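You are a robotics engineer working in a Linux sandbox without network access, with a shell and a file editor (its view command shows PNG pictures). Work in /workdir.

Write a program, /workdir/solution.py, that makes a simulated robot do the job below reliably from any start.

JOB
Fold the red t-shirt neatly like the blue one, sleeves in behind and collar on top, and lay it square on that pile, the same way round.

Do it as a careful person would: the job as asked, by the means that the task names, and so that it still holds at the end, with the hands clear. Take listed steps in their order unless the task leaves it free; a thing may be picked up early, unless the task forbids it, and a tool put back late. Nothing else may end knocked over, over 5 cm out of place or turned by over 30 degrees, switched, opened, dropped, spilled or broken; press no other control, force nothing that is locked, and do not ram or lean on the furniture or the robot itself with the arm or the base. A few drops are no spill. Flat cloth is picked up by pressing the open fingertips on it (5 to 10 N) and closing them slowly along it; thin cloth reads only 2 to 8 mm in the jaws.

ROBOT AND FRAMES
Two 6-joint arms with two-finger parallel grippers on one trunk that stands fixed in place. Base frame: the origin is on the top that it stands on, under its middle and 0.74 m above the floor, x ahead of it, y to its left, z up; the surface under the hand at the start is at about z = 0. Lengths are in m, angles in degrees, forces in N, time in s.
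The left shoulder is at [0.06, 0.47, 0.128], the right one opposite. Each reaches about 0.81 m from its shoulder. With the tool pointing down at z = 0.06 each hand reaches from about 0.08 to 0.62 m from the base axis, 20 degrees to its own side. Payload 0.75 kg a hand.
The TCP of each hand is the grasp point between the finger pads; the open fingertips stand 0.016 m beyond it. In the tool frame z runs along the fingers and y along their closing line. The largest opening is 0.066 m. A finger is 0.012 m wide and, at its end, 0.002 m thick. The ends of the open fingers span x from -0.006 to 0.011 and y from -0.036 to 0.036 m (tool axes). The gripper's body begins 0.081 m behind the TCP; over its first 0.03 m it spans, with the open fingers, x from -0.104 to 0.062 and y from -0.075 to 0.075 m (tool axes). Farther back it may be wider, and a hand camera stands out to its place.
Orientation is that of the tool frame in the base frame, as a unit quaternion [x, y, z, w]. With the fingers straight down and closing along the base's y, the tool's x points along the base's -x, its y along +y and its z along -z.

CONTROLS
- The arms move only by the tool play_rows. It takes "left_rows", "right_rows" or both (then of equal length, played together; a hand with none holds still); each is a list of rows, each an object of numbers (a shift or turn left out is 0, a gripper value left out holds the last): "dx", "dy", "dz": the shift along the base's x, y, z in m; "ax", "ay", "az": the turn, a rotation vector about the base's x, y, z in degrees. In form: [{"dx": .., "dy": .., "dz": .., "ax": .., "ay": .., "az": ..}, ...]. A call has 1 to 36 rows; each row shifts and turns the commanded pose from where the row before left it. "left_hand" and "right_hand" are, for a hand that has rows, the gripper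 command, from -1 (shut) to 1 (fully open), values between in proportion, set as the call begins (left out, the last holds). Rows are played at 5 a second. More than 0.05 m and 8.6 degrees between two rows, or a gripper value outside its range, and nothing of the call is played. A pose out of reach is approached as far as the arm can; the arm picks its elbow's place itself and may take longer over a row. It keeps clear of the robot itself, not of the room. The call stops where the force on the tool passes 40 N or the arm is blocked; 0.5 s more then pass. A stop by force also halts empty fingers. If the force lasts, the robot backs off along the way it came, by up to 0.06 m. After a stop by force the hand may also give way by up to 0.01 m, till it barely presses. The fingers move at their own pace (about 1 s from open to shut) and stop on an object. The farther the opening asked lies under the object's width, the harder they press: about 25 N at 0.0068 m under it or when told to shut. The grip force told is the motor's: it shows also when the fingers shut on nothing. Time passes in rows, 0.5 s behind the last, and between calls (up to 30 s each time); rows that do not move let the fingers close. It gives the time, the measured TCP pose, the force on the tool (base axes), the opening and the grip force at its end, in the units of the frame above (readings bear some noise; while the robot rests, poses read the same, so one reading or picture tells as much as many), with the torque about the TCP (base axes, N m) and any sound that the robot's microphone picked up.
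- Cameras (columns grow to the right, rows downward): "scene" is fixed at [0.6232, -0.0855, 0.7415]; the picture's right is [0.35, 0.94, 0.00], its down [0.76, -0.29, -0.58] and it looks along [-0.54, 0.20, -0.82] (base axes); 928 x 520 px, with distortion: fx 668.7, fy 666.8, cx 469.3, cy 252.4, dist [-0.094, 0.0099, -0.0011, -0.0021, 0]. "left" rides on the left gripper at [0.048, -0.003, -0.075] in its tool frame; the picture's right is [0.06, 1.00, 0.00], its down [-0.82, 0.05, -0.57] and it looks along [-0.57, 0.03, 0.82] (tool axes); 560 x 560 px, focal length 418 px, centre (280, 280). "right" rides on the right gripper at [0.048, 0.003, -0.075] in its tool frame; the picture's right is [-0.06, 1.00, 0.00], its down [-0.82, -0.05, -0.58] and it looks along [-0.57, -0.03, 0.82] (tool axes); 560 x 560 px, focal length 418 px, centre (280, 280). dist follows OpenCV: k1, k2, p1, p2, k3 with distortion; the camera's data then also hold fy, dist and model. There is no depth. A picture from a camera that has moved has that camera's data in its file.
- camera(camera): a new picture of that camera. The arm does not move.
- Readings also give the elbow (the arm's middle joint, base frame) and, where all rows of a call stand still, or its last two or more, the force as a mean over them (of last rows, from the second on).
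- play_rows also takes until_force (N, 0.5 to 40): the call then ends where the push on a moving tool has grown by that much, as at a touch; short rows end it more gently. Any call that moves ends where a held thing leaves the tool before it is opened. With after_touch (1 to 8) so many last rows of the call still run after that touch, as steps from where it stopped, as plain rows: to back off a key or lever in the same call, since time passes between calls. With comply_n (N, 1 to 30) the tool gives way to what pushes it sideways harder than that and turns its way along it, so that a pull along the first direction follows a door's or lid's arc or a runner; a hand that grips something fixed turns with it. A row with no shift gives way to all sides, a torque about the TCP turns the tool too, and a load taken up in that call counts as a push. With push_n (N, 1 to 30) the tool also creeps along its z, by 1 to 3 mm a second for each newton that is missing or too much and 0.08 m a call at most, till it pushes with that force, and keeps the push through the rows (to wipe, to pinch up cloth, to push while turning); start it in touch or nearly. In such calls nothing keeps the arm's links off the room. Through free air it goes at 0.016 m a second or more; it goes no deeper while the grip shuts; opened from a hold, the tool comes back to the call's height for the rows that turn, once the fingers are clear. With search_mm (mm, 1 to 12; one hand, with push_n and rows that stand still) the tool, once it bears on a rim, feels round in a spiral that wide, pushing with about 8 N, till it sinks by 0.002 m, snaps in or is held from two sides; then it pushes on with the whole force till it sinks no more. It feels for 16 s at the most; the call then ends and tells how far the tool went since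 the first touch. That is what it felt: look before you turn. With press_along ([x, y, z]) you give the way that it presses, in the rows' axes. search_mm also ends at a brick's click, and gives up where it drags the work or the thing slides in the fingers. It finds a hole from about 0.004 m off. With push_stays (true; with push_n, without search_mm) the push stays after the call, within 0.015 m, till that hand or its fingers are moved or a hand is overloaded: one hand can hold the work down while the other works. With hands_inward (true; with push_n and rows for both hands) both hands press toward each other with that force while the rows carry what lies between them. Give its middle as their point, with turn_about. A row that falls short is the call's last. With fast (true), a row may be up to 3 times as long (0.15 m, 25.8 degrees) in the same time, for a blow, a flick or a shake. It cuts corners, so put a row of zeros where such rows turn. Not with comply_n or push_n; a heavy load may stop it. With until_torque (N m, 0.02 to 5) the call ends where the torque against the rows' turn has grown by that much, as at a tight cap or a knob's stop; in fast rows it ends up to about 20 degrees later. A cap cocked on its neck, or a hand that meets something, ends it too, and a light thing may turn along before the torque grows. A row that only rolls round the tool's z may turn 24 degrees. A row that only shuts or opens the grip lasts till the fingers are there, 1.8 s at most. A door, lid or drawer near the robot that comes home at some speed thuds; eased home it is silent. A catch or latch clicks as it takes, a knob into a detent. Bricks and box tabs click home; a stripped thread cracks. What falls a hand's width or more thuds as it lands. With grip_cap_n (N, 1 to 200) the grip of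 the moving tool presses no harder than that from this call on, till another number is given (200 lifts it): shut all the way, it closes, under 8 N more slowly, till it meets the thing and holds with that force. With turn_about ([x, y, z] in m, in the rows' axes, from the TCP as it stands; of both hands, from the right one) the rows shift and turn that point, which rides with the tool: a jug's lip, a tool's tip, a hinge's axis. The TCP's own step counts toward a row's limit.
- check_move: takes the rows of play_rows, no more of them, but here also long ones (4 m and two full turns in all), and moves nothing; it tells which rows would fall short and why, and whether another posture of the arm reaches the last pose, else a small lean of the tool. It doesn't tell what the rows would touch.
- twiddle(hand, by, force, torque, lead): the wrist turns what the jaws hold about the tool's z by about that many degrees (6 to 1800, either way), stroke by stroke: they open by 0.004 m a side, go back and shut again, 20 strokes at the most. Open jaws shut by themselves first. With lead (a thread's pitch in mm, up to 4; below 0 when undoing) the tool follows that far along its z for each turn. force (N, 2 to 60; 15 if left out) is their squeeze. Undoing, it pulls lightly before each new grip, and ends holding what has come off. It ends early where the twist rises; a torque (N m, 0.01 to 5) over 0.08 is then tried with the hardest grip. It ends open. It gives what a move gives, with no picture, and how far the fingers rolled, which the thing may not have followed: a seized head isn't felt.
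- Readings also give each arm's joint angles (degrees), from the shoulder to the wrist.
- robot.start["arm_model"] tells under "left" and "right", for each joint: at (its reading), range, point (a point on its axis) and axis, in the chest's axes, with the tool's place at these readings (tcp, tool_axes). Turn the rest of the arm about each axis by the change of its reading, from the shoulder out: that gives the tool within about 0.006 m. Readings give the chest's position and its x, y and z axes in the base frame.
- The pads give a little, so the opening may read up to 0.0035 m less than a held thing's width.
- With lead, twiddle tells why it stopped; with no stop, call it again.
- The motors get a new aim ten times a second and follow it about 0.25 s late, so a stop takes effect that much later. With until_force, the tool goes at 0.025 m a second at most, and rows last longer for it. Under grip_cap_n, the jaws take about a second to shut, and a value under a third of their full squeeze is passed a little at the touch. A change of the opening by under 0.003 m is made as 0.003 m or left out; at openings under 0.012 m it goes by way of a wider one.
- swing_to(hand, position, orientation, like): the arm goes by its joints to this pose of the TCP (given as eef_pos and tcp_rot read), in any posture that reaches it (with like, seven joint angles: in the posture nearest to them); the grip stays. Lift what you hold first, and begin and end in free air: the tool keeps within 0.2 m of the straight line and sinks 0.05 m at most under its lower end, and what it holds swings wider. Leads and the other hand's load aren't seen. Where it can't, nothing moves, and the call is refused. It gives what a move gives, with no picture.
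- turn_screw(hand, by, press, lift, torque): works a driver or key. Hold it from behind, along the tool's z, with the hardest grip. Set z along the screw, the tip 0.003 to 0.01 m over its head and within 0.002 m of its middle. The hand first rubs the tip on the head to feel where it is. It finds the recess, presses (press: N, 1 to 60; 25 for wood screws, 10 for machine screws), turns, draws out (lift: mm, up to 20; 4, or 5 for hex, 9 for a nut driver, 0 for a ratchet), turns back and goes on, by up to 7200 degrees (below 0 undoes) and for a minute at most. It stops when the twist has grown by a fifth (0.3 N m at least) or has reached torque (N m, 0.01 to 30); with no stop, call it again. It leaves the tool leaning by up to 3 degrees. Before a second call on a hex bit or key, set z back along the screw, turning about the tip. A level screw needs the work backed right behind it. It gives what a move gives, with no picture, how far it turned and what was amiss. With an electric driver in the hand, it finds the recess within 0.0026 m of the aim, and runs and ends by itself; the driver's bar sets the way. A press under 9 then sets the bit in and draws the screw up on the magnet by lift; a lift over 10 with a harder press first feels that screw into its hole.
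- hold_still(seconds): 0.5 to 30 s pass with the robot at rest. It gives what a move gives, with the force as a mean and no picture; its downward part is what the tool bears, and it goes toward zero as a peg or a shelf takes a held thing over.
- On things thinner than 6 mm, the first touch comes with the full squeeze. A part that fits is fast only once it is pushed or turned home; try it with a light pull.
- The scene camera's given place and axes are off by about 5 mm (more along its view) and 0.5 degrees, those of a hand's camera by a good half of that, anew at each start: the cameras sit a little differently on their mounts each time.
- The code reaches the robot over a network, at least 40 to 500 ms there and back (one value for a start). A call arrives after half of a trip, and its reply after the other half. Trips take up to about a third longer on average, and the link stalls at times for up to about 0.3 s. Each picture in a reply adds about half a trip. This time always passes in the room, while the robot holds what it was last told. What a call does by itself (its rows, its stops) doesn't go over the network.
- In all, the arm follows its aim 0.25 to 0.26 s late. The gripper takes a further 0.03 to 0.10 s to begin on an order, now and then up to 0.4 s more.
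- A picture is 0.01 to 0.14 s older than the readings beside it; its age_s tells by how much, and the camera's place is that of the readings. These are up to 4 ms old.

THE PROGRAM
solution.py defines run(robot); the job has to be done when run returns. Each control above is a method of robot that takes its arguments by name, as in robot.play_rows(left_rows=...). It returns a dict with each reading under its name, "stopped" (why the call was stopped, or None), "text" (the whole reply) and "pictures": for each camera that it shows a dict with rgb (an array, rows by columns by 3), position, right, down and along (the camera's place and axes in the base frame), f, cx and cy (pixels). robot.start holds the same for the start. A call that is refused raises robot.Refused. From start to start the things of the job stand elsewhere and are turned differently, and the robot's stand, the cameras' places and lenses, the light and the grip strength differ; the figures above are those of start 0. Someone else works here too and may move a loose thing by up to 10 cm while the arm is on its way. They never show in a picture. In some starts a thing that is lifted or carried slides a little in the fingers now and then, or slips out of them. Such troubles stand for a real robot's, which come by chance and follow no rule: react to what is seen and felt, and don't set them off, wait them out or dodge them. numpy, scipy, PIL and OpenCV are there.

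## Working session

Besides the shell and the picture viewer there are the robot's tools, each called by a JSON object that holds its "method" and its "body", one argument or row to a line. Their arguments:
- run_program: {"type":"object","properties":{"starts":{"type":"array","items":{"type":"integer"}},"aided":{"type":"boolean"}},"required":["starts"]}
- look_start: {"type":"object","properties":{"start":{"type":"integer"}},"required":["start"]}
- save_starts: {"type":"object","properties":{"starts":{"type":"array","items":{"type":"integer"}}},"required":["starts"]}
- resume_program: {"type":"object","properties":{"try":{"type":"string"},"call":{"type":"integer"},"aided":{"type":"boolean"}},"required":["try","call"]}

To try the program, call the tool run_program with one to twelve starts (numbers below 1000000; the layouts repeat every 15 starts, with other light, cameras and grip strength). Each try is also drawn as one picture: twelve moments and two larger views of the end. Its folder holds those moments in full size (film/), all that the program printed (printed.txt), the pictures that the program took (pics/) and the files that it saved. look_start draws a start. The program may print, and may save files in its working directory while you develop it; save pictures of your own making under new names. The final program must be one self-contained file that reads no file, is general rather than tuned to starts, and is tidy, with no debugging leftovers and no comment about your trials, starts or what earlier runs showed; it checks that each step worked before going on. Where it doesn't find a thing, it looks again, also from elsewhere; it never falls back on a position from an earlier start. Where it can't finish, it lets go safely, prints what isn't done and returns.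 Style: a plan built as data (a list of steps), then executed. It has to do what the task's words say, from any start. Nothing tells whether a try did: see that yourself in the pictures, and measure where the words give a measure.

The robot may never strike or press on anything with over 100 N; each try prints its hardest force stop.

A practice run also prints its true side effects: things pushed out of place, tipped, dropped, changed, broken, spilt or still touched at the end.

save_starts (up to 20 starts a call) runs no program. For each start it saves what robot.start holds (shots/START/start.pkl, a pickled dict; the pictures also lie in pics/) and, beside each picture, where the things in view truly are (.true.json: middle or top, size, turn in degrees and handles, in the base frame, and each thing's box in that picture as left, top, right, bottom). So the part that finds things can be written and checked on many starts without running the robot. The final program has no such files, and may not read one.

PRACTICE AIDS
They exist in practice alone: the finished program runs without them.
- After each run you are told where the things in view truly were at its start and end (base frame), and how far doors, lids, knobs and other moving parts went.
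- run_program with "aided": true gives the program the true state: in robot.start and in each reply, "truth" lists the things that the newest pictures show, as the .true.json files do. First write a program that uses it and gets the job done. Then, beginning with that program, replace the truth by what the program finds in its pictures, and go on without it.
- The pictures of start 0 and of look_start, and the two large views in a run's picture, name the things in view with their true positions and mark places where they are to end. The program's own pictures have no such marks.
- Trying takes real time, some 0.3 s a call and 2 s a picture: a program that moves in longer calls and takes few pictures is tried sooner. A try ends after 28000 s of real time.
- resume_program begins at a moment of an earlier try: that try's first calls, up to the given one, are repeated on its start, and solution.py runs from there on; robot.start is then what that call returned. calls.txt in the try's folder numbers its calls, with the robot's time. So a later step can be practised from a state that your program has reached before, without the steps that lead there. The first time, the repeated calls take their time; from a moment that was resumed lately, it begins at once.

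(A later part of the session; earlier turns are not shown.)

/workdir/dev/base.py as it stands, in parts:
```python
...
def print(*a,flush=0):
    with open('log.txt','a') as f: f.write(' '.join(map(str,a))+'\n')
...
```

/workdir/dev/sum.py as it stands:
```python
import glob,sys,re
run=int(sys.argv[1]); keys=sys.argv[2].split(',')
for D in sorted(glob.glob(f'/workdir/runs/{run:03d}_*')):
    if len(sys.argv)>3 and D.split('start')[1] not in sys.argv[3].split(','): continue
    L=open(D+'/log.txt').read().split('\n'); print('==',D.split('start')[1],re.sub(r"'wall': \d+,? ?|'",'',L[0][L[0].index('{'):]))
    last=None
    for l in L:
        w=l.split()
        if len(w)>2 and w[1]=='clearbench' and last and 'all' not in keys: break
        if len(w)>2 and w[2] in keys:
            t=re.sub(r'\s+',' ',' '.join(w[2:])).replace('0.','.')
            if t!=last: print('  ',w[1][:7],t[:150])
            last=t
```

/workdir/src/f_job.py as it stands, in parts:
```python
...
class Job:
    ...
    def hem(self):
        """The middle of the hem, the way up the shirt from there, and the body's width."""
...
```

{"method": "run_program", "body": {
  "starts": [15,16,17,18,19,21,22,23,25,26,27,29],
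  "aided": true
}}

```text
start 15: the program ran to its end; ended at 341 s after 222 calls; force stops 0; side effects: none; picture: runs/014_start15/film.png
truly, at the start (base frame, m): red merino t-shirt middle [0.375, 0.013, 0.023], its own corners (two of the hem, then the upper outer ends) [[0.284, 0.019, 0.002], [0.335, -0.057, 0.015], [0.403, -0.087, 0.011], [0.37, 0.12, 0.001]], the middle of its top edge [0.468, -0.05, 0.015], 24% lying open; folded blue t-shirt middle [0.385, -0.384, 0.03], turned -89.0 degrees; folded yellow t-shirt middle [0.391, -0.378, 0.01], turned -91.0 degrees; bare cloth beam middle [0.225, 0.408, 0.016], turned -90.0 degrees; black reed middle [0.527, 0.408, 0.047], turned -90.0 degrees
truly, at the end (base frame, m): red merino t-shirt middle [0.379, -0.384, 0.054], its own corners (two of the hem, then the upper outer ends) [[0.471, -0.36, 0.065], [0.491, -0.463, 0.027], [0.342, -0.38, 0.045], [0.404, -0.41, 0.07]], the middle of its top edge [0.453, -0.407, 0.059], 28% lying open; folded blue t-shirt middle [0.387, -0.389, 0.03], turned -90.0 degrees; folded yellow t-shirt middle [0.388, -0.386, 0.01], turned -89.0 degrees; bare cloth beam middle [0.225, 0.408, 0.016], turned -90.0 degrees; purple spool middle [0.24, -0.565, 0.011], turned -90.0 degrees
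truly, parts that move: mailer left lid wing turns from 90 (shut) to 0 (open) degrees: 0 at the start, 0 to 0 on the way, 0 at the end; mailer left back ear turns from 90 (shut) to 0 (open) degrees: 0 at the start, 0 to 0 on the way, 0 at the end; mailer lid flap turns from 90 (shut) to 0 (open) degrees: 0 at the start, 0 to 0 on the way, 0 at the end; mailer left side turns from 90 (shut) to 0 (open) degrees: 0 at the start, 0 to 0 on the way, 0 at the end; mailer lid turns from 90 (shut) to 0 (open) degrees: -0 at the start, -0 to -0 on the way, -0 at the end; mailer back wall turns from 90 (shut) to 0 (open) degrees: -0 at the start, -0 to -0 on the way, -0 at the end; mailer left front ear turns from 90 (shut) to 0 (open) degrees: -0 at the start, -0 to -0 on the way, -0 at the end; mailer right lid wing turns from 90 (shut) to 0 (open) degrees: 0 at the start, 0 to 0 on the way, 0 at the end

start 16: the program ran to its end; ended at 340 s after 213 calls; force stops 0; side effects: none; picture: runs/014_start16/film.png
truly, at the start (base frame, m): red merino t-shirt middle [0.355, -0.129, 0.023], its own corners (two of the hem, then the upper outer ends) [[0.27, -0.161, 0.002], [0.347, -0.209, 0.015], [0.422, -0.209, 0.011], [0.306, -0.033, 0.001]], the middle of its top edge [0.466, -0.148, 0.015], 24% lying open; folded blue t-shirt middle [0.335, -0.534, 0.03], turned -89.0 degrees; folded yellow t-shirt middle [0.341, -0.528, 0.01], turned -91.0 degrees; yellow heddle shaft middle [0.302, 0.258, 0.047], turned -90.0 degrees; white raddle middle [0.337, 0.258, 0.047], turned -90.0 degrees; blue heddle shaft middle [0.372, 0.258, 0.047], turned -90.0 degrees; purple warp beam middle [0.239, 0.258, 0.016], turned -90.0 degrees; red heddle shaft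 middle [0.407, 0.258, 0.047], turned -90.0 degrees; bare cloth beam middle [0.175, 0.258, 0.016], turned -90.0 degrees; green heddle shaft middle [0.442, 0.258, 0.047], turned -90.0 degrees; black reed middle [0.477, 0.258, 0.047], turned -90.0 degrees
truly, at the end (base frame, m): red merino t-shirt middle [0.325, -0.536, 0.053], its own corners (two of the hem, then the upper outer ends) [[0.394, -0.526, 0.055], [0.379, -0.589, 0.053], [0.334, -0.631, 0.055], [0.359, -0.566, 0.062]], the middle of its top edge [0.424, -0.525, 0.042], 29% lying open; white raddle middle [0.337, 0.258, 0.047], turned -90.0 degrees; yellow heddle shaft middle [0.302, 0.258, 0.047], turned -90.0 degrees; blue heddle shaft middle [0.372, 0.258, 0.047], turned -90.0 degrees; red heddle shaft middle [0.407, 0.258, 0.047], turned -90.0 degrees; green heddle shaft middle [0.442, 0.258, 0.047], turned -90.0 degrees; purple warp beam middle [0.239, 0.258, 0.016], turned -90.0 degrees; black reed middle [0.477, 0.258, 0.047], turned -90.0 degrees; bare cloth beam middle [0.175, 0.258, 0.016], turned -90.0 degrees; folded blue t-shirt middle [0.327, -0.532, 0.03], turned -94.0 degrees; folded yellow t-shirt middle [0.33, -0.53, 0.01], turned -93.0 degrees
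truly, parts that move: mailer left lid wing turns from 90 (shut) to 0 (open) degrees: 0 at the start, 0 to 0 on the way, 0 at the end; mailer left back ear turns from 90 (shut) to 0 (open) degrees: 0 at the start, 0 to 0 on the way, 0 at the end; mailer left side turns from 90 (shut) to 0 (open) degrees: 0 at the start, 0 to 0 on the way, 0 at the end; mailer lid flap turns from 90 (shut) to 0 (open) degrees: 0 at the start, 0 to 0 on the way, 0 at the end; mailer lid turns from 90 (shut) to 0 (open) degrees: -0 at the start, -0 to -0 on the way, -0 at the end

start 17: the program ran to its end; ended at 362 s after 215 calls; force stops 0; side effects: none; picture: runs/014_start17/film.png
truly, at the start (base frame, m): red merino t-shirt middle [0.387, -0.181, 0.023], its own corners (two of the hem, then the upper outer ends) [[0.306, -0.222, 0.002], [0.388, -0.261, 0.015], [0.462, -0.252, 0.011], [0.328, -0.091, 0.001]], the middle of its top edge [0.499, -0.187, 0.015], 24% lying open; folded blue t-shirt middle [0.385, -0.534, 0.03], turned -89.0 degrees; folded yellow t-shirt middle [0.391, -0.529, 0.01], turned -91.0 degrees; white raddle middle [0.388, 0.258, 0.047], turned -90.0 degrees; blue heddle shaft middle [0.423, 0.258, 0.047], turned -90.0 degrees; yellow heddle shaft middle [0.353, 0.258, 0.047], turned -90.0 degrees; red heddle shaft middle [0.458, 0.258, 0.047], turned -90.0 degrees; green heddle shaft middle [0.493, 0.258, 0.047], turned -90.0 degrees; black reed middle [0.528, 0.258, 0.047], turned -90.0 degrees; purple warp beam middle [0.289, 0.258, 0.016], turned -90.0 degrees; bare cloth beam middle [0.225, 0.258, 0.016], turned -90.0 degrees
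truly, at the end (base frame, m): red merino t-shirt middle [0.381, -0.541, 0.053], its own corners (two of the hem, then the upper outer ends) [[0.471, -0.54, 0.052], [0.478, -0.568, 0.056], [0.366, -0.564, 0.046], [0.416, -0.561, 0.06]], the middle of its top edge [0.46, -0.553, 0.055], 29% lying open; yellow heddle shaft middle [0.353, 0.258, 0.047], turned -90.0 degrees; white raddle middle [0.388, 0.258, 0.047], turned -90.0 degrees; blue heddle shaft middle [0.423, 0.258, 0.047], turned -90.0 degrees; purple warp beam middle [0.289, 0.258, 0.016], turned -90.0 degrees; red heddle shaft middle [0.458, 0.258, 0.047], turned -90.0 degrees; bare cloth beam middle [0.225, 0.258, 0.016], turned -90.0 degrees; green heddle shaft middle [0.493, 0.258, 0.047], turned -90.0 degrees; black reed middle [0.528, 0.258, 0.047], turned -90.0 degrees; folded blue t-shirt middle [0.393, -0.535, 0.03], turned -89.0 degrees; folded yellow t-shirt middle [0.397, -0.531, 0.01], turned -89.0 degrees
truly, parts that move: mailer left lid wing turns from 90 (shut) to 0 (open) degrees: 0 at the start, 0 to 0 on the way, 0 at the end; mailer left back ear turns from 90 (shut) to 0 (open) degrees: 0 at the start, 0 to 0 on the way, 0 at the end; mailer lid flap turns from 90 (shut) to 0 (open) degrees: 0 at the start, 0 to 0 on the way, 0 at the end; mailer left side turns from 90 (shut) to 0 (open) degrees: 0 at the start, 0 to 0 on the way, 0 at the end; mailer lid turns from 90 (shut) to 0 (open) degrees: -0 at the start, -0 to -0 on the way, -0 at the end

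start 18: the program ran to its end; ended at 331 s after 207 calls; force stops 0; side effects: none; picture: runs/014_start18/film.png
truly, at the start (base frame, m): red merino t-shirt middle [0.357, -0.229, 0.023], its own corners (two of the hem, then the upper outer ends) [[0.269, -0.251, 0.002], [0.341, -0.308, 0.015], [0.415, -0.315, 0.011], [0.319, -0.128, 0.001]], the middle of its top edge [0.465, -0.259, 0.015], 24% lying open; folded blue t-shirt middle [0.385, -0.584, 0.03], turned -89.0 degrees; folded yellow t-shirt middle [0.391, -0.579, 0.01], turned -91.0 degrees; white raddle middle [0.388, 0.208, 0.047], turned -90.0 degrees; blue heddle shaft middle [0.423, 0.208, 0.047], turned -90.0 degrees; yellow heddle shaft middle [0.353, 0.208, 0.047], turned -90.0 degrees; red heddle shaft middle [0.458, 0.208, 0.047], turned -90.0 degrees; green heddle shaft middle [0.493, 0.208, 0.047], turned -90.0 degrees; black reed middle [0.528, 0.208, 0.047], turned -90.0 degrees; purple warp beam middle [0.289, 0.208, 0.016], turned -90.0 degrees; bare cloth beam middle [0.225, 0.208, 0.016], turned -90.0 degrees; purple spool middle [0.24, -0.765, 0.011], turned -90.0 degrees
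truly, at the end (base frame, m): red merino t-shirt middle [0.379, -0.585, 0.051], its own corners (two of the hem, then the upper outer ends) [[0.479, -0.548, 0.051], [0.482, -0.626, 0.05], [0.395, -0.602, 0.045], [0.409, -0.612, 0.059]], the middle of its top edge [0.458, -0.6, 0.05], 30% lying open; yellow heddle shaft middle [0.353, 0.208, 0.047], turned -90.0 degrees; white raddle middle [0.388, 0.208, 0.047], turned -90.0 degrees; blue heddle shaft middle [0.423, 0.208, 0.047], turned -90.0 degrees; purple warp beam middle [0.289, 0.208, 0.016], turned -90.0 degrees; red heddle shaft middle [0.458, 0.208, 0.047], turned -90.0 degrees; bare cloth beam middle [0.225, 0.208, 0.016], turned -90.0 degrees; green heddle shaft middle [0.493, 0.208, 0.047], turned -90.0 degrees; black reed middle [0.528, 0.208, 0.047], turned -90.0 degrees; folded blue t-shirt middle [0.383, -0.579, 0.03], turned -89.0 degrees; folded yellow t-shirt middle [0.384, -0.575, 0.01], turned -89.0 degrees
truly, parts that move: mailer left lid wing turns from 90 (shut) to 0 (open) degrees: 0 at the start, 0 to 0 on the way, 0 at the end; mailer left back ear turns from 90 (shut) to 0 (open) degrees: 0 at the start, 0 to 0 on the way, 0 at the end; mailer left side turns from 90 (shut) to 0 (open) degrees: 0 at the start, 0 to 0 on the way, 0 at the end; mailer lid flap turns from 90 (shut) to 0 (open) degrees: 0 at the start, 0 to 0 on the way, 0 at the end; mailer lid turns from 90 (shut) to 0 (open) degrees: -0 at the start, -0 to -0 on the way, -0 at the end

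start 19: the program ran to its end; ended at 400 s after 231 calls; force stops 0; side effects: none; picture: runs/014_start19/film.png
truly, at the start (base frame, m): red merino t-shirt middle [0.413, -0.039, 0.023], its own corners (two of the hem, then the upper outer ends) [[0.322, -0.027, 0.002], [0.368, -0.106, 0.015], [0.435, -0.141, 0.011], [0.414, 0.069, 0.001]], the middle of its top edge [0.502, -0.107, 0.015], 24% lying open; folded blue t-shirt middle [0.385, -0.434, 0.03], turned -89.0 degrees; blue heddle shaft middle [0.422, 0.358, 0.047], turned -90.0 degrees; folded yellow t-shirt middle [0.391, -0.428, 0.01], turned -91.0 degrees; black reed middle [0.527, 0.358, 0.047], turned -90.0 degrees
truly, at the end (base frame, m): red merino t-shirt middle [0.39, -0.436, 0.052], its own corners (two of the hem, then the upper outer ends) [[0.48, -0.406, 0.051], [0.495, -0.481, 0.055], [0.396, -0.408, 0.048], [0.415, -0.458, 0.055]], the middle of its top edge [0.465, -0.436, 0.047], 31% lying open; folded blue t-shirt middle [0.394, -0.433, 0.03], turned -85.0 degrees; green heddle shaft middle [0.492, 0.358, 0.047], turned -90.0 degrees; folded yellow t-shirt middle [0.393, -0.426, 0.01], turned -85.0 degrees; black reed middle [0.527, 0.358, 0.047], turned -90.0 degrees
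truly, parts that move: mailer left lid wing turns from 90 (shut) to 0 (open) degrees: 0 at the start, 0 to 0 on the way, 0 at the end; mailer left back ear turns from 90 (shut) to 0 (open) degrees: 0 at the start, 0 to 0 on the way, 0 at the end; mailer lid flap turns from 90 (shut) to 0 (open) degrees: 0 at the start, 0 to 0 on the way, 0 at the end; mailer left side turns from 90 (shut) to 0 (open) degrees: 0 at the start, 0 to 0 on the way, 0 at the end; mailer lid turns from 90 (shut) to 0 (open) degrees: -0 at the start, -0 to -0 on the way, -0 at the end; mailer back wall turns from 90 (shut) to 0 (open) degrees: -0 at the start, -0 to -0 on the way, -0 at the end; mailer left front ear turns from 90 (shut) to 0 (open) degrees: -0 at the start, -0 to -0 on the way, -0 at the end; mailer right lid wing turns from 90 (shut) to 0 (open) degrees: 0 at the start, 0 to 0 on the way, 0 at the end

start 21: the program ran to its end; ended at 420 s after 263 calls; force stops 3, the hardest at 40 N; side effects: none; picture: runs/014_start21/film.png
truly, at the start (base frame, m): red merino t-shirt middle [0.381, 0.16, 0.023], its own corners (two of the hem, then the upper outer ends) [[0.296, 0.126, 0.002], [0.375, 0.079, 0.015], [0.45, 0.082, 0.011], [0.33, 0.254, 0.001]], the middle of its top edge [0.492, 0.144, 0.015], 24% lying open; folded blue t-shirt middle [0.385, -0.284, 0.03], turned -89.0 degrees; yellow heddle shaft middle [0.352, 0.508, 0.047], turned -90.0 degrees; white raddle middle [0.387, 0.508, 0.047], turned -90.0 degrees; blue heddle shaft middle [0.422, 0.508, 0.047], turned -90.0 degrees; folded yellow t-shirt middle [0.391, -0.278, 0.01], turned -91.0 degrees; red heddle shaft middle [0.457, 0.508, 0.047], turned -90.0 degrees; purple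 warp beam middle [0.289, 0.508, 0.016], turned -90.0 degrees; green heddle shaft middle [0.492, 0.508, 0.047], turned -90.0 degrees; black reed middle [0.527, 0.508, 0.047], turned -90.0 degrees
truly, at the end (base frame, m): red merino t-shirt middle [0.358, -0.29, 0.052], its own corners (two of the hem, then the upper outer ends) [[0.413, -0.249, 0.05], [0.416, -0.312, 0.05], [0.42, -0.256, 0.057], [0.407, -0.269, 0.048]], the middle of its top edge [0.461, -0.317, 0.042], 30% lying open; folded blue t-shirt middle [0.371, -0.278, 0.03], turned -87.0 degrees; folded yellow t-shirt middle [0.369, -0.274, 0.01], turned -88.0 degrees; yellow heddle shaft middle [0.352, 0.508, 0.047], turned -90.0 degrees; purple spool middle [0.24, -0.465, 0.011], turned -90.0 degrees; white raddle middle [0.387, 0.508, 0.047], turned -90.0 degrees; blue heddle shaft middle [0.422, 0.508, 0.047], turned -90.0 degrees; red heddle shaft middle [0.457, 0.508, 0.047], turned -90.0 degrees; purple warp beam middle [0.289, 0.508, 0.016], turned -90.0 degrees; green heddle shaft middle [0.492, 0.508, 0.047], turned -90.0 degrees; blue spool middle [0.24, -0.54, 0.011], turned -90.0 degrees; black reed middle [0.527, 0.508, 0.047], turned -90.0 degrees
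truly, parts that move: mailer left lid wing turns from 90 (shut) to 0 (open) degrees: 0 at the start, 0 to 0 on the way, 0 at the end; mailer left back ear turns from 90 (shut) to 0 (open) degrees: 0 at the start, 0 to 0 on the way, 0 at the end; mailer lid flap turns from 90 (shut) to 0 (open) degrees: 0 at the start, 0 to 0 on the way, 0 at the end; mailer left side turns from 90 (shut) to 0 (open) degrees: 0 at the start, 0 to 0 on the way, 0 at the end; mailer left front ear turns from 90 (shut) to 0 (open) degrees: -0 at the start, -0 to -0 on the way, -0 at the end; mailer lid turns from 90 (shut) to 0 (open) degrees: -0 at the start, -0 to -0 on the way, -0 at the end; mailer back wall turns from 90 (shut) to 0 (open) degrees: -0 at the start, -0 to -0 on the way, -0 at the end

start 22: the program ran to its end; ended at 385 s after 225 calls; force stops 0; side effects: none; picture: runs/014_start22/film.png
truly, at the start (base frame, m): red merino t-shirt middle [0.387, -0.257, 0.023], its own corners (two of the hem, then the upper outer ends) [[0.296, -0.259, 0.002], [0.354, -0.33, 0.015], [0.425, -0.354, 0.011], [0.373, -0.15, 0.001]], the middle of its top edge [0.486, -0.311, 0.015], 24% lying open; white raddle middle [0.387, 0.208, 0.047], turned -90.0 degrees; blue heddle shaft middle [0.422, 0.208, 0.047], turned -90.0 degrees; yellow heddle shaft middle [0.352, 0.208, 0.047], turned -90.0 degrees; red heddle shaft middle [0.457, 0.208, 0.047], turned -90.0 degrees; green heddle shaft middle [0.492, 0.208, 0.047], turned -90.0 degrees; folded blue t-shirt middle [0.385, -0.584, 0.03], turned -89.0 degrees; black reed middle [0.527, 0.208, 0.047], turned -90.0 degrees; purple warp beam middle [0.289, 0.208, 0.016], turned -90.0 degrees; folded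 yellow t-shirt middle [0.391, -0.578, 0.01], turned -91.0 degrees; bare cloth beam middle [0.225, 0.208, 0.016], turned -90.0 degrees
truly, at the end (base frame, m): red merino t-shirt middle [0.365, -0.587, 0.052], its own corners (two of the hem, then the upper outer ends) [[0.463, -0.587, 0.055], [0.442, -0.643, 0.05], [0.396, -0.588, 0.045], [0.375, -0.637, 0.056]], the middle of its top edge [0.448, -0.6, 0.048], 27% lying open; yellow heddle shaft middle [0.352, 0.208, 0.047], turned -90.0 degrees; white raddle middle [0.387, 0.208, 0.047], turned -90.0 degrees; blue heddle shaft middle [0.422, 0.208, 0.047], turned -90.0 degrees; purple warp beam middle [0.289, 0.208, 0.016], turned -90.0 degrees; red heddle shaft middle [0.457, 0.208, 0.047], turned -90.0 degrees; bare cloth beam middle [0.225, 0.208, 0.016], turned -90.0 degrees; green heddle shaft middle [0.492, 0.208, 0.047], turned -90.0 degrees; black reed middle [0.527, 0.208, 0.047], turned -90.0 degrees; folded blue t-shirt middle [0.372, -0.581, 0.03], turned -99.0 degrees; folded yellow t-shirt middle [0.371, -0.575, 0.01], turned -97.0 degrees
truly, parts that move: mailer left lid wing turns from 90 (shut) to 0 (open) degrees: 0 at the start, 0 to 0 on the way, 0 at the end; mailer left back ear turns from 90 (shut) to 0 (open) degrees: 0 at the start, 0 to 0 on the way, 0 at the end; mailer left side turns from 90 (shut) to 0 (open) degrees: 0 at the start, 0 to 0 on the way, 0 at the end; mailer lid flap turns from 90 (shut) to 0 (open) degrees: 0 at the start, 0 to 0 on the way, 0 at the end; mailer lid turns from 90 (shut) to 0 (open) degrees: -0 at the start, -0 to -0 on the way, -0 at the end

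start 23: the program ran to its end; ended at 438 s after 213 calls; force stops 0; side effects: none; picture: runs/014_start23/film.png
truly, at the start (base frame, m): red merino t-shirt middle [0.427, -0.202, 0.023], its own corners (two of the hem, then the upper outer ends) [[0.337, -0.213, 0.002], [0.401, -0.278, 0.015], [0.474, -0.295, 0.011], [0.402, -0.097, 0.001]], the middle of its top edge [0.531, -0.245, 0.015], 24% lying open; folded blue t-shirt middle [0.385, -0.534, 0.03], turned -89.0 degrees; folded yellow t-shirt middle [0.391, -0.528, 0.01], turned -91.0 degrees; white raddle middle [0.387, 0.258, 0.047], turned -90.0 degrees; blue heddle shaft middle [0.422, 0.258, 0.047], turned -90.0 degrees; yellow heddle shaft middle [0.352, 0.258, 0.047], turned -90.0 degrees; red heddle shaft middle [0.457, 0.258, 0.047], turned -90.0 degrees; green heddle shaft middle [0.492, 0.258, 0.047], turned -90.0 degrees; black reed middle [0.527, 0.258, 0.047], turned -90.0 degrees; purple warp beam middle [0.289, 0.258, 0.016], turned -90.0 degrees; bare cloth beam middle [0.225, 0.258, 0.016], turned -90.0 degrees
truly, at the end (base frame, m): red merino t-shirt middle [0.374, -0.545, 0.052], its own corners (two of the hem, then the upper outer ends) [[0.475, -0.526, 0.059], [0.466, -0.596, 0.053], [0.392, -0.565, 0.046], [0.394, -0.576, 0.055]], the middle of its top edge [0.454, -0.545, 0.047], 29% lying open; yellow heddle shaft middle [0.352, 0.258, 0.047], turned -90.0 degrees; white raddle middle [0.387, 0.258, 0.047], turned -90.0 degrees; blue heddle shaft middle [0.422, 0.258, 0.047], turned -90.0 degrees; red heddle shaft middle [0.457, 0.258, 0.047], turned -90.0 degrees; purple warp beam middle [0.289, 0.258, 0.016], turned -90.0 degrees; bare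 cloth beam middle [0.225, 0.258, 0.016], turned -90.0 degrees; green heddle shaft middle [0.492, 0.258, 0.047], turned -90.0 degrees; black reed middle [0.527, 0.258, 0.047], turned -90.0 degrees; folded blue t-shirt middle [0.381, -0.538, 0.03], turned -94.0 degrees; folded yellow t-shirt middle [0.384, -0.534, 0.01], turned -92.0 degrees
truly, parts that move: mailer left lid wing turns from 90 (shut) to 0 (open) degrees: 0 at the start, 0 to 0 on the way, 0 at the end; mailer left back ear turns from 90 (shut) to 0 (open) degrees: 0 at the start, 0 to 0 on the way, 0 at the end; mailer lid flap turns from 90 (shut) to 0 (open) degrees: 0 at the start, 0 to 0 on the way, 0 at the end; mailer left side turns from 90 (shut) to 0 (open) degrees: 0 at the start, 0 to 0 on the way, 0 at the end; mailer lid turns from 90 (shut) to 0 (open) degrees: -0 at the start, -0 to -0 on the way, -0 at the end

start 25: the program ran to its end; ended at 380 s after 226 calls; force stops 0; side effects: none; picture: runs/014_start25/film.png
truly, at the start (base frame, m): red merino t-shirt middle [0.402, -0.019, 0.023], its own corners (two of the hem, then the upper outer ends) [[0.316, -0.05, 0.002], [0.393, -0.099, 0.015], [0.468, -0.1, 0.011], [0.354, 0.077, 0.001]], the middle of its top edge [0.512, -0.039, 0.015], 24% lying open; folded blue t-shirt middle [0.385, -0.434, 0.03], turned -89.0 degrees; folded yellow t-shirt middle [0.391, -0.429, 0.01], turned -91.0 degrees; yellow heddle shaft middle [0.353, 0.358, 0.047], turned -90.0 degrees; white raddle middle [0.388, 0.358, 0.047], turned -90.0 degrees; blue heddle shaft middle [0.423, 0.358, 0.047], turned -90.0 degrees; red heddle shaft middle [0.458, 0.358, 0.047], turned -90.0 degrees; purple warp beam middle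 [0.289, 0.358, 0.016], turned -90.0 degrees; green heddle shaft middle [0.493, 0.358, 0.047], turned -90.0 degrees; bare cloth beam middle [0.225, 0.358, 0.016], turned -90.0 degrees; black reed middle [0.528, 0.358, 0.047], turned -90.0 degrees
truly, at the end (base frame, m): red merino t-shirt middle [0.393, -0.438, 0.054], its own corners (two of the hem, then the upper outer ends) [[0.455, -0.397, 0.054], [0.466, -0.47, 0.051], [0.439, -0.407, 0.047], [0.4, -0.471, 0.06]], the middle of its top edge [0.481, -0.447, 0.049], 27% lying open; yellow heddle shaft middle [0.353, 0.358, 0.047], turned -90.0 degrees; white raddle middle [0.388, 0.358, 0.047], turned -90.0 degrees; blue heddle shaft middle [0.423, 0.358, 0.047], turned -90.0 degrees; purple warp beam middle [0.289, 0.358, 0.016], turned -90.0 degrees; red heddle shaft middle [0.458, 0.358, 0.047], turned -90.0 degrees; folded blue t-shirt middle [0.385, -0.435, 0.03], turned -88.0 degrees; bare cloth beam middle [0.225, 0.358, 0.016], turned -90.0 degrees; green heddle shaft middle [0.493, 0.358, 0.047], turned -90.0 degrees; folded yellow t-shirt middle [0.388, -0.432, 0.01], turned -91.0 degrees; black reed middle [0.528, 0.358, 0.047], turned -90.0 degrees
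truly, parts that move: mailer left lid wing turns from 90 (shut) to 0 (open) degrees: 0 at the start, 0 to 0 on the way, 0 at the end; mailer left back ear turns from 90 (shut) to 0 (open) degrees: 0 at the start, 0 to 0 on the way, 0 at the end; mailer lid flap turns from 90 (shut) to 0 (open) degrees: 0 at the start, 0 to 0 on the way, 0 at the end; mailer left side turns from 90 (shut) to 0 (open) degrees: 0 at the start, 0 to 0 on the way, 0 at the end; mailer lid turns from 90 (shut) to 0 (open) degrees: -0 at the start, -0 to -0 on the way, -0 at the end

start 26: the program ran to its end; ended at 492 s after 297 calls; force stops 0; side effects: none; picture: runs/014_start26/film.png
truly, at the start (base frame, m): red merino t-shirt middle [0.356, 0.22, 0.023], its own corners (two of the hem, then the upper outer ends) [[0.265, 0.213, 0.002], [0.326, 0.145, 0.015], [0.398, 0.124, 0.011], [0.336, 0.325, 0.001]], the middle of its top edge [0.457, 0.171, 0.015], 24% lying open; mailer left lid wing middle [0.339, -0.536, 0.002], turned to 0.0 degrees (shut 90.0, open 0.0); blue spool middle [0.24, -0.44, 0.011], turned -90.0 degrees; mailer left back ear middle [0.252, -0.526, 0.002], turned to 0.0 degrees (shut 90.0, open 0.0); mailer lid flap middle [0.416, -0.64, 0.002], turned to 0.0 degrees (shut 90.0, open 0.0); mailer lid middle [0.337, -0.64, 0.002], turned to -0.0 degrees (shut 90.0, open 0.0); purple spool middle [0.24, -0.365, 0.011], turned -90.0 degrees; leaflet middle [0.589, -0.64, 0.133], turned -90.0 degrees; mailer back wall middle [0.253, -0.64, 0.002], turned to -0.0 degrees (shut 90.0, open 0.0); mailer left side middle [0.163, -0.526, 0.002], turned to 0.0 degrees (shut 90.0, open 0.0); folded blue t-shirt middle [0.385, -0.184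, 0.03], turned -89.0 degrees; mailer right lid wing middle [0.339, -0.744, 0.002], turned to 0.0 degrees (shut 90.0, open 0.0); mailer middle [0.163, -0.64, 0.002], turned -90.0 degrees; folded yellow t-shirt middle [0.391, -0.179, 0.01], turned -91.0 degrees; yellow heddle shaft middle [0.353, 0.608, 0.047], turned -90.0 degrees; white raddle middle [0.388, 0.608, 0.047], turned -90.0 degrees
truly, at the end (base frame, m): red merino t-shirt middle [0.301, 0.059, 0.007], its own corners (two of the hem, then the upper outer ends) [[0.501, 0.132, 0.015], [0.471, -0.012, 0.026], [0.185, 0.073, 0.008], [0.253, 0.087, 0.02]], the middle of its top edge [0.127, 0.07, 0.003], 57% lying open
truly, parts that move: mailer left lid wing turns from 90 (shut) to 0 (open) degrees: 0 at the start, 0 to 0 on the way, 0 at the end; mailer left back ear turns from 90 (shut) to 0 (open) degrees: 0 at the start, 0 to 0 on the way, 0 at the end; mailer lid flap turns from 90 (shut) to 0 (open) degrees: 0 at the start, 0 to 0 on the way, 0 at the end; mailer lid turns from 90 (shut) to 0 (open) degrees: -0 at the start, -0 to -0 on the way, -0 at the end; mailer back wall turns from 90 (shut) to 0 (open) degrees: -0 at the start, -0 to -0 on the way, -0 at the end; mailer left side turns from 90 (shut) to 0 (open) degrees: 0 at the start, 0 to 0 on the way, 0 at the end; mailer right lid wing turns from 90 (shut) to 0 (open) degrees: 0 at the start, 0 to 0 on the way, 0 at the end
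enough

start 27: the program ran to its end; ended at 348 s after 204 calls; force stops 0; side effects: none; picture: runs/014_start27/film.png
truly, at the start (base frame, m): red merino t-shirt middle [0.321, 0.032, 0.023], its own corners (two of the hem, then the upper outer ends) [[0.232, 0.015, 0.002], [0.3, -0.046, 0.015], [0.374, -0.058, 0.011], [0.29, 0.135, 0.001]], the middle of its top edge [0.427, -0.006, 0.015], 24% lying open; folded blue t-shirt middle [0.385, -0.384, 0.03], turned -89.0 degrees; folded yellow t-shirt middle [0.391, -0.379, 0.01], turned -91.0 degrees; white raddle middle [0.388, 0.408, 0.047], turned -90.0 degrees; blue heddle shaft middle [0.423, 0.408, 0.047], turned -90.0 degrees; green heddle shaft middle [0.493, 0.408, 0.047], turned -90.0 degrees; black reed middle [0.528, 0.408, 0.047], turned -90.0 degrees
truly, at the end (base frame, m): red merino t-shirt middle [0.363, -0.379, 0.053], its own corners (two of the hem, then the upper outer ends) [[0.437, -0.365, 0.05], [0.442, -0.411, 0.05], [0.4, -0.398, 0.045], [0.392, -0.412, 0.057]], the middle of its top edge [0.456, -0.378, 0.047], 28% lying open; folded blue t-shirt middle [0.372, -0.377, 0.03], turned -92.0 degrees; folded yellow t-shirt middle [0.371, -0.374, 0.01], turned -92.0 degrees; purple spool middle [0.24, -0.565, 0.011], turned -90.0 degrees
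truly, parts that move: mailer left lid wing turns from 90 (shut) to 0 (open) degrees: 0 at the start, 0 to 0 on the way, 0 at the end; mailer left back ear turns from 90 (shut) to 0 (open) degrees: 0 at the start, 0 to 0 on the way, 0 at the end; mailer lid flap turns from 90 (shut) to 0 (open) degrees: 0 at the start, 0 to 0 on the way, 0 at the end; mailer left side turns from 90 (shut) to 0 (open) degrees: 0 at the start, 0 to 0 on the way, 0 at the end; mailer lid turns from 90 (shut) to 0 (open) degrees: -0 at the start, -0 to -0 on the way, -0 at the end; mailer left front ear turns from 90 (shut) to 0 (open) degrees: -0 at the start, -0 to -0 on the way, -0 at the end; mailer back wall turns from 90 (shut) to 0 (open) degrees: -0 at the start, -0 to -0 on the way, -0 at the end; mailer front wall turns from 90 (shut) to 0 (open) degrees: -0 at the start, -0 to -0 on the way, -0 at the end

start 29: the program ran to its end; ended at 344 s after 223 calls; force stops 0; side effects: none; picture: runs/014_start29/film.png
truly, at the start (base frame, m): red merino t-shirt middle [0.296, -0.079, 0.023], its own corners (two of the hem, then the upper outer ends) [[0.207, -0.061, 0.002], [0.247, -0.143, 0.015], [0.312, -0.182, 0.011], [0.305, 0.028, 0.001]], the middle of its top edge [0.381, -0.153, 0.015], 24% lying open; yellow heddle shaft middle [0.352, 0.308, 0.047], turned -90.0 degrees; purple warp beam middle [0.289, 0.308, 0.016], turned -90.0 degrees; white raddle middle [0.387, 0.308, 0.047], turned -90.0 degrees; bare cloth beam middle [0.225, 0.308, 0.016], turned -90.0 degrees; blue heddle shaft middle [0.422, 0.308, 0.047], turned -90.0 degrees; red heddle shaft middle [0.457, 0.308, 0.047], turned -90.0 degrees; green heddle shaft middle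 [0.492, 0.308, 0.047], turned -90.0 degrees; folded blue t-shirt middle [0.385, -0.484, 0.03], turned -89.0 degrees; folded yellow t-shirt middle [0.391, -0.478, 0.01], turned -91.0 degrees; black reed middle [0.527, 0.308, 0.047], turned -90.0 degrees
truly, at the end (base frame, m): red merino t-shirt middle [0.364, -0.489, 0.052], its own corners (two of the hem, then the upper outer ends) [[0.444, -0.473, 0.053], [0.423, -0.512, 0.052], [0.414, -0.493, 0.045], [0.389, -0.542, 0.054]], the middle of its top edge [0.464, -0.491, 0.042], 28% lying open; yellow heddle shaft middle [0.352, 0.308, 0.047], turned -90.0 degrees; white raddle middle [0.387, 0.308, 0.047], turned -90.0 degrees; blue heddle shaft middle [0.422, 0.308, 0.047], turned -90.0 degrees; purple warp beam middle [0.289, 0.308, 0.016], turned -90.0 degrees; red heddle shaft middle [0.457, 0.308, 0.047], turned -90.0 degrees; bare cloth beam middle [0.225, 0.308, 0.016], turned -90.0 degrees; green heddle shaft middle [0.492, 0.308, 0.047], turned -90.0 degrees; folded blue t-shirt middle [0.377, -0.48, 0.03], turned -92.0 degrees; black reed middle [0.527, 0.308, 0.047], turned -90.0 degrees; folded yellow t-shirt middle [0.376, -0.476, 0.01], turned -91.0 degrees
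truly, parts that move: mailer left lid wing turns from 90 (shut) to 0 (open) degrees: 0 at the start, 0 to 0 on the way, 0 at the end; mailer left back ear turns from 90 (shut) to 0 (open) degrees: 0 at the start, 0 to 0 on the way, 0 at the end; mailer lid flap turns from 90 (shut) to 0 (open) degrees: 0 at the start, 0 to 0 on the way, 0 at the end; mailer left side turns from 90 (shut) to 0 (open) degrees: 0 at the start, 0 to 0 on the way, 0 at the end; mailer lid turns from 90 (shut) to 0 (open) degrees: -0 at the start, -0 to -0 on the way, -0 at the end
```

```bash
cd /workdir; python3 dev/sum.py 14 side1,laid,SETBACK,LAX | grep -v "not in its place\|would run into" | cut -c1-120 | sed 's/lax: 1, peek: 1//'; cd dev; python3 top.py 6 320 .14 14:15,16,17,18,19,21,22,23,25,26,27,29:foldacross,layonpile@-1
```

```text
== 15 {}
   foldfir side1 [ .22 -.031] [-1. .02] .012 waist .065 neck .096 taper -.326
   foldfir LAX the first side fold is crooked
   foldsec side1 [ .22 -.031] [-1. .02] .012 waist .065 neck .096 taper -.326
   foldsec LAX the first side fold is crooked
   layonpi laid [.009 .011] 4.559 (.214 .178) collar -.022 .476 bare .282 .478
== 16 {, land: 0.022}
   foldfir side1 [ .214 -.092] [-1. .] .000 waist .081 neck .082 taper -.026
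   layonpi laid [ .006 -.001] -2.483 (.199 .185) collar .019 .701 bare .177 .383
== 17 {, least: 0.04}
   foldfir side1 [ .208 -.069] [-1. -.007] .006 waist .086 neck .101 taper -.057
   layonpi laid [.001 . ] -4.662 (.207 .196) collar -.010 .767 bare .174 .384
== 18 {, arch: 0.85}
   foldfir side1 [ .208 -.132] [-1. .015] .002 waist .089 neck .095 taper -.017
   layonpi laid [ .005 -.001] -2.878 (.199 .191) collar -.008 .554 bare .133 .319
== 19 {, high: 0.06}
   foldfir side1 [ .206 -.027] [-1. .013] .002 waist .087 neck .095 taper -.118
   layonpi laid [.006 .002] -2.335 (.199 .197) collar -.001 .765 bare .247 .460
== 21 {, land: 0.022, arch: 0.85}
   foldfir side1 [.21 .028] [-1. -.006] .003 waist .078 neck .055 taper .007
   foldacr LAX the folded shirt is not as long as the pile
   fetchpi SETBACK the pile is not within reach
   layonpi LAX the folded shirt is not as long as the pile
   layonpi laid [-.01 -.008] -6.823 (.211 .197) collar -.023 .752 bare .348 .583
== 22 {, least: 0.04}
   foldfir side1 [ .216 -.126] [-1. .013] .002 waist .080 neck .084 taper -.019
   layonpi laid [-.002 -.003] -4.960 (.194 .185) collar .009 .738 bare .158 .343
== 23 {, high: 0.1}
   foldfir side1 [ .206 -.089] [-.999 -.033] .006 waist .088 neck .093 taper -.033
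   layonpi laid [ .004 -.002] -1.273 (.200 .192) collar .009 .882 bare .172 .384
== 25 {, deep3: 0.024, op3: 0.052, land: 0.036}
   foldfir side1 [ .219 -.024] [-.999 .054] .003 waist .092 neck .082 taper .004
   layonpi laid [ .008 -. ] -7.460 (.192 .190) collar .008 .770 bare .281 .501
== 26 {}
   foldfir side1 [.218 .102] [-1. -.021] .005 waist .111 neck .104 taper -.026
   foldfir LAX the first side fold is crooked
   foldsec side1 [.218 .102] [-1. -.021] .005 waist .111 neck .104 taper -.026
   foldsec LAX the first side fold is crooked
   slideas SETBACK the shirt is in the pile's way
== 27 {}
   foldfir side1 [ .207 -.033] [-.999 -.033] .006 waist .079 neck .089 taper -.044
   layonpi laid [-.003 .001] 1.510 (.196 .180) collar .005 .709 bare .297 .520
== 29 {, arch: 0.85, land: 0.022}
   foldfir side1 [ .214 -.037] [-1. .] .003 waist .080 neck .084 taper -.004
   layonpi laid [-.006 -.009] -5.561 (.202 .184) collar .012 .709 bare .238 .450
```

View /workdir/pics/m.png

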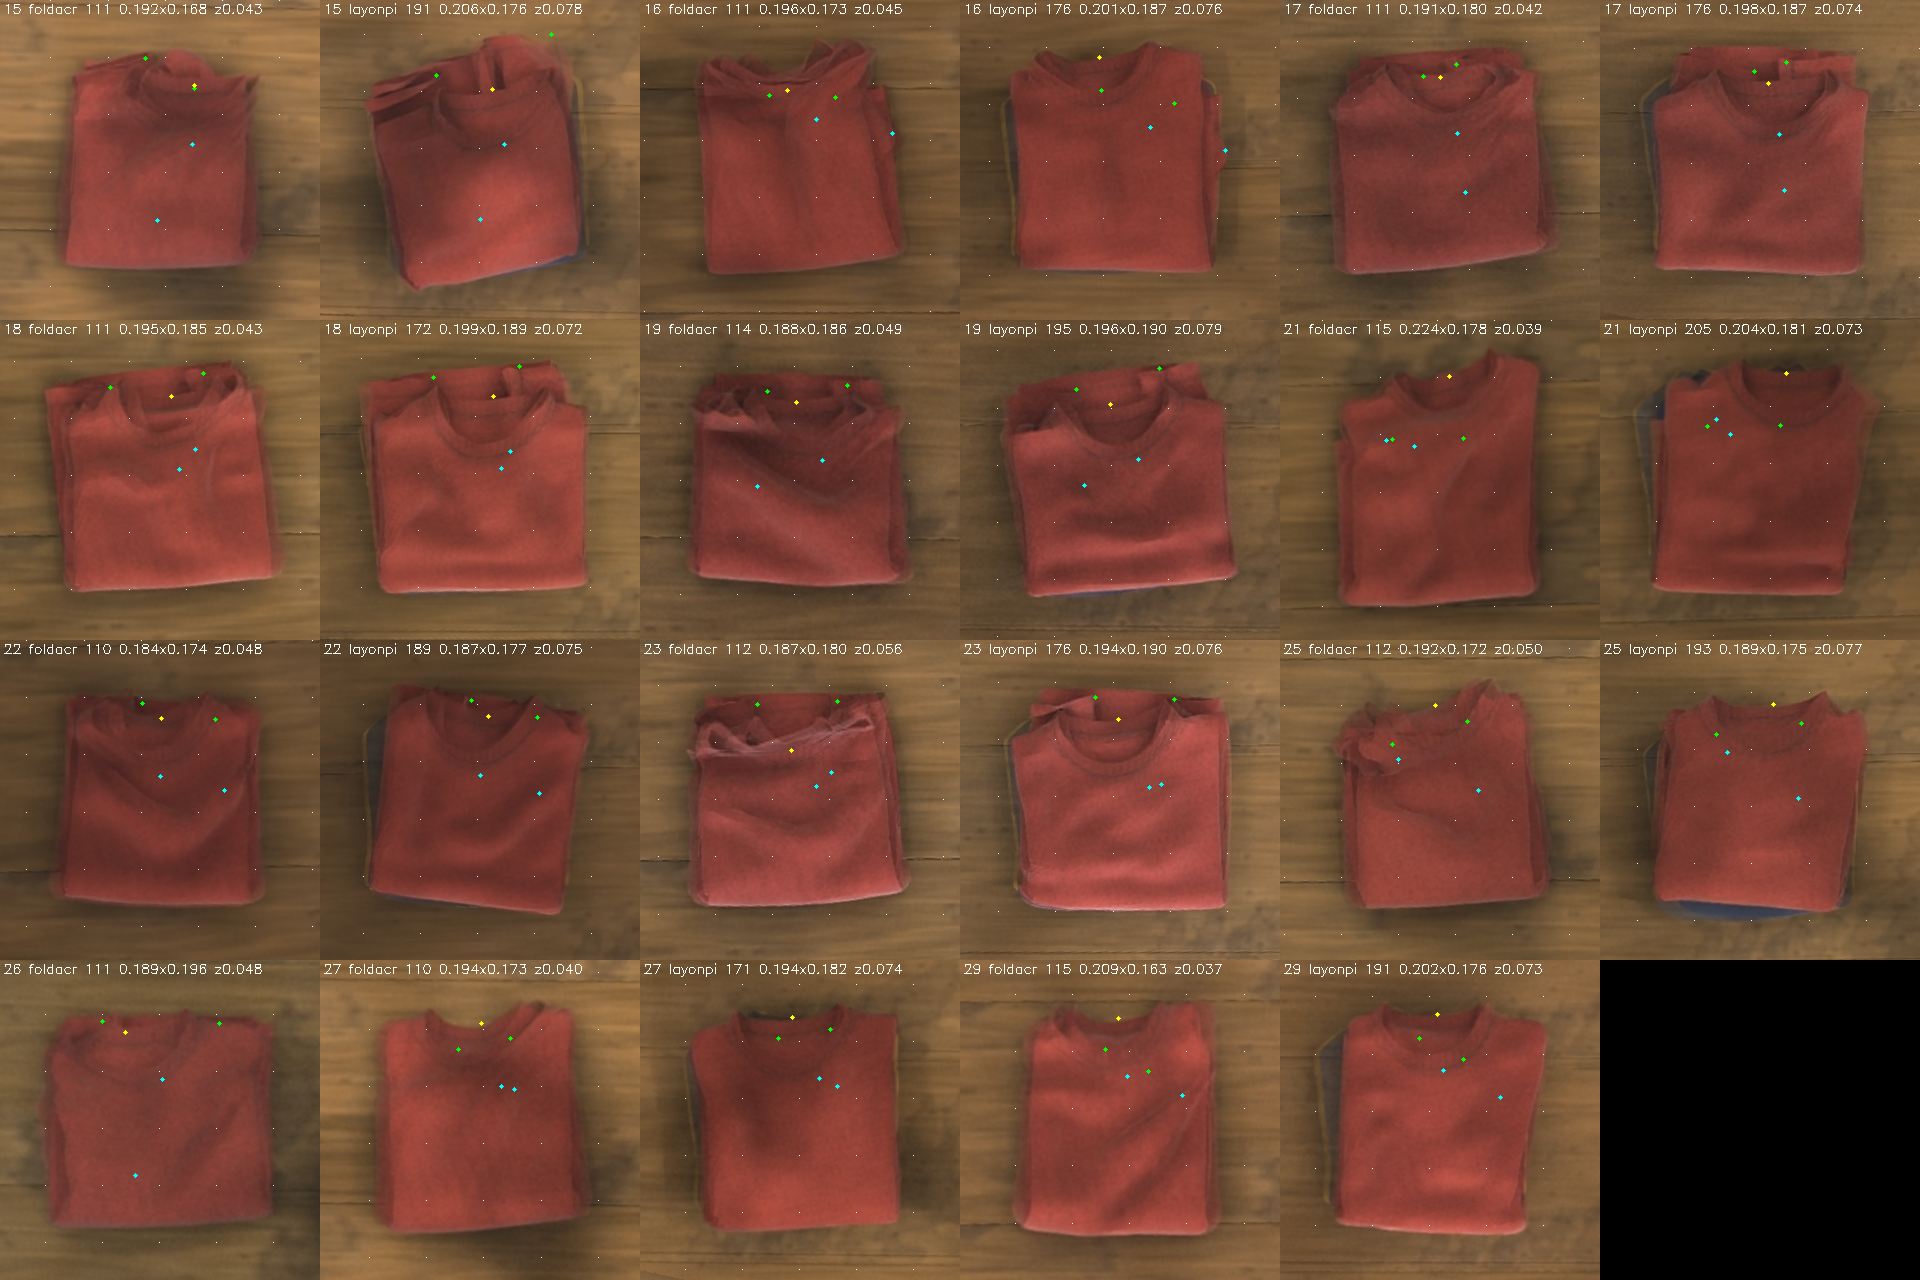

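```bash
cd /workdir/dev; cat > cross.py <<'E'
import re,glob,sys,ast,numpy as np
np.set_printoptions(precision=0,suppress=True)
def truths(L,tag): return [ast.literal_eval(l[l.index('{'):]) for l in L if f'] {tag} #' in l and 'truth' in l]
def rows(L,tag):
    return [{h:(np.array(p.split(),float),np.array(a.split(),float),float(w)) for h,p,a,w in re.findall(r' ([lr]) \[([^\]]*)\] \[([^\]]*)\] e \[[^\]]*\] F \[[^\]]*\] w([-\d.]+)',l)} for l in L if f'] {tag} #' in l and 'truth' not in l]
def neat(L,tag): return [np.array(re.search(r'\[([^\]]*)\]',l[l.index('neat'):]).group(1).split(),float) for l in L if f'] {tag} neat' in l]
if __name__=='__main__':
  for D in sorted(glob.glob('/workdir/runs/%03d_*'%int(sys.argv[1]))):
    L=open(D+'/log.txt').read().split('\n')
    try:
        a=truths(L,'turnlengthwise')[0]; b=truths(L,'foldacross')[0]; R=[r for r in rows(L,'foldacross') if len(r)==2 and r['l'][2]<15]
    except IndexError: continue
    mid=lambda r:(r['l'][0]+r['r'][0])[:2]/2; hem=lambda t:np.mean(t['own_corners'][:2],0)[0]; far=lambda t:np.sort(np.array(t['corners'])[:,0])[2:].mean()
    c=truths(L,'layonpile'); c=c[-1] if c else b
    print(D[-2:],'chart-true',1000*(neat(L,'turnlengthwise')[1]-np.mean(a['corners'],0)[:2]),'depth %d  release-hem %d  neck-release %d  hemmoved %d  neck-hem %d -> %d  travel %d'%tuple(1000*np.array([mid(R[0])[0]-a['neck'][0],mid(R[-1])[0]-hem(a),b['neck'][0]-mid(R[-1])[0],hem(b)-hem(a),b['neck'][0]-hem(b),c['neck'][0]-hem(c),mid(R[-1])[0]-mid(R[0])[0]])),'len %d'%(1000*(hem(a)-a['neck'][0])),'w',R[-1]['l'][2],R[-1]['r'][2])
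E
python3 cross.py 14; python3 cross.py 13; cd ..; grep -E "slideaside (neat|SETBACK)" runs/014_start26/log.txt | cut -c1-90; grep -B2 "stopped" runs/014_start21/log.txt | cut -c1-200 | sed 's/  */ /g'
```

```text
15 chart-true [ -3. -13.] depth 17  release-hem -46  neck-release 26  hemmoved -9  neck-hem -10 -> -30  travel 278 len 342 w 5.5 6.7
16 chart-true [-7. -5.] depth 19  release-hem -21  neck-release 7  hemmoved -19  neck-hem 5 -> 34  travel 323 len 365 w 3.7 3.6
17 chart-true [-12.  -5.] depth 17  release-hem -54  neck-release 27  hemmoved -21  neck-hem -6 -> -14  travel 290 len 363 w 2.9 3.5
18 chart-true [-14.  -2.] depth 21  release-hem -77  neck-release 42  hemmoved -21  neck-hem -14 -> -21  travel 272 len 371 w 4.5 4.3
19 chart-true [-7. -1.] depth 19  release-hem -55  neck-release 23  hemmoved -19  neck-hem -12 -> -22  travel 289 len 365 w 3.7 3.2
21 chart-true [-8. -1.] depth 22  release-hem -24  neck-release 64  hemmoved -15  neck-hem 54 -> 45  travel 320 len 367 w 3.6 4.8
22 chart-true [1. 3.] depth 22  release-hem -39  neck-release 22  hemmoved -10  neck-hem -6 -> -6  travel 309 len 371 w 3.5 4.3
23 chart-true [-10.   2.] depth 18  release-hem -59  neck-release 0  hemmoved -17  neck-hem -41 -> -18  travel 286 len 364 w 3.0 4.1
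25 chart-true [-10.   6.] depth 19  release-hem -50  neck-release 55  hemmoved -18  neck-hem 24 -> 21  travel 284 len 353 w 3.2 4.0
26 chart-true [4. 5.] depth 25  release-hem -44  neck-release 30  hemmoved -5  neck-hem -9 -> -9  travel 302 len 372 w 3.1 4.0
27 chart-true [-8.  1.] depth 21  release-hem -36  neck-release 34  hemmoved -20  neck-hem 18 -> 15  travel 311 len 370 w 4.3 4.0
29 chart-true [-2.  4.] depth 21  release-hem -43  neck-release 70  hemmoved -9  neck-hem 36 -> 30  travel 309 len 374 w 4.3 4.0
15 chart-true [-8.  9.] depth 21  release-hem -32  neck-release 38  hemmoved -1  neck-hem 7 -> -8  travel 299 len 353 w 3.6 4.9
16 chart-true [-5. -3.] depth 15  release-hem -37  neck-release 39  hemmoved -19  neck-hem 21 -> 14  travel 311 len 364 w 4.3 3.6
17 chart-true [-2. -1.] depth 23  release-hem -46  neck-release 45  hemmoved -21  neck-hem 21 -> 10  travel 297 len 367 w 3.5 4.6
18 chart-true [-1. -0.] depth 13  release-hem -38  neck-release 26  hemmoved -19  neck-hem 7 -> 4  travel 321 len 373 w 3.2 3.0
19 chart-true [-6.  6.] depth 14  release-hem -45  neck-release 35  hemmoved -13  neck-hem 3 -> -7  travel 315 len 375 w 2.5 3.0
21 chart-true [-3. -2.] depth 21  release-hem -30  neck-release 44  hemmoved -11  neck-hem 25 -> -8  travel 316 len 369 w 4.5 3.3
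22 chart-true [7. 3.] depth 27  release-hem -39  neck-release 38  hemmoved -19  neck-hem 18 -> 14  travel 297 len 364 w 3.9 3.9
23 chart-true [-1.  1.] depth 16  release-hem -43  neck-release 16  hemmoved -16  neck-hem -11 -> -17  travel 309 len 369 w 2.2 4.8
25 chart-true [-9.  2.] depth 11  release-hem -49  neck-release 39  hemmoved -11  neck-hem 1 -> -7  travel 305 len 366 w 1.5 4.0
26 chart-true [1. 4.] depth 30  release-hem -44  neck-release 20  hemmoved -8  neck-hem -15 -> -25  travel 297 len 371 w 1.8 4.8
29 chart-true [6. 8.] depth 13  release-hem -23  neck-release 32  hemmoved -20  neck-hem 30 -> 20  travel 327 len 364 w 1.2 3.1
[1578] slideaside neat [0.408 0.052] 1.723 (0.185 0.193) fill 0.922
[1643] slideaside neat [0.526 0.056] 17.984 (0.184 0.195) fill 0.908
[1643] slideaside SETBACK the shirt is in the pile's way 
[1646] slideaside neat [0.526 0.056] 18.003 (0.184 0.195) fill 0.908
[1708] slideaside neat [0.526 0.058] 18.379 (0.187 0.193) fill 0.901
[1708] slideaside SETBACK the shirt is in the pile's way 
[1712] slideaside neat [0.526 0.058] 18.293 (0.187 0.193) fill 0.901
[1781] slideaside neat [0.525 0.058] 18.237 (0.186 0.193) fill 0.904
[1781] slideaside SETBACK the shirt is in the pile's way 
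[1647] fetchpile #151 t247 r [ 0.314 -0.403 0.005] [101 -2 12] e [ 0 0 -2] F [0 0 3] w66.0 
[1651] fetchpile #152 t249 r [ 0.3 -0.325 0.004] [98 -2 11] e [-4 -7 -1] F [-3 -5 5] w66.0 
[1654] fetchpile #153 t250 r [ 0.3 -0.302 0.002] [97 -2 11] e [ 3 -49 -2] F [ 3 3 -1] w66.0 stopped in row 6 (right hand): the force on the tool passed its limit at 40 N (the readings are from a
--
[1669] fetchpile #164 t264 r [ 0.305 -0.329 0.005] [102 -3 12] e [ 0 0 -2] F [1 2 3] w66.0 
[1673] fetchpile #165 t267 r [ 0.29 -0.253 0.005] [97 -3 11] e [-3 -7 0] F [-2 -4 1] w66.0 
[1676] fetchpile #166 t269 r [ 0.29 -0.202 0.002] [94 -1 11] e [ 4 -18 -3] F [ 1 1 -2] w66.0 stopped in row 6 (right hand): the force on the tool passed its limit at 40 N (the readings are from a
--
[1894] returnpile #213 t340 l [0.245 0.089 0.003] [-87 1 -12] e [-1 0 -3] F [1 0 2] w66.0 
[1896] returnpile #214 t341 l [0.245 0.089 0.003] [-87 1 -12] e [ 0 0 -1] F [ 0 2 10] w65.7 
[1897] returnpile #215 t342 l [0.249 0.083 0.003] [-86 0 -11] e [-21 60 0] F [ 1 -3 2] w65.7 stopped in row 4 (left hand): the force on the tool passed its limit at 40 N (the readings are from a
```

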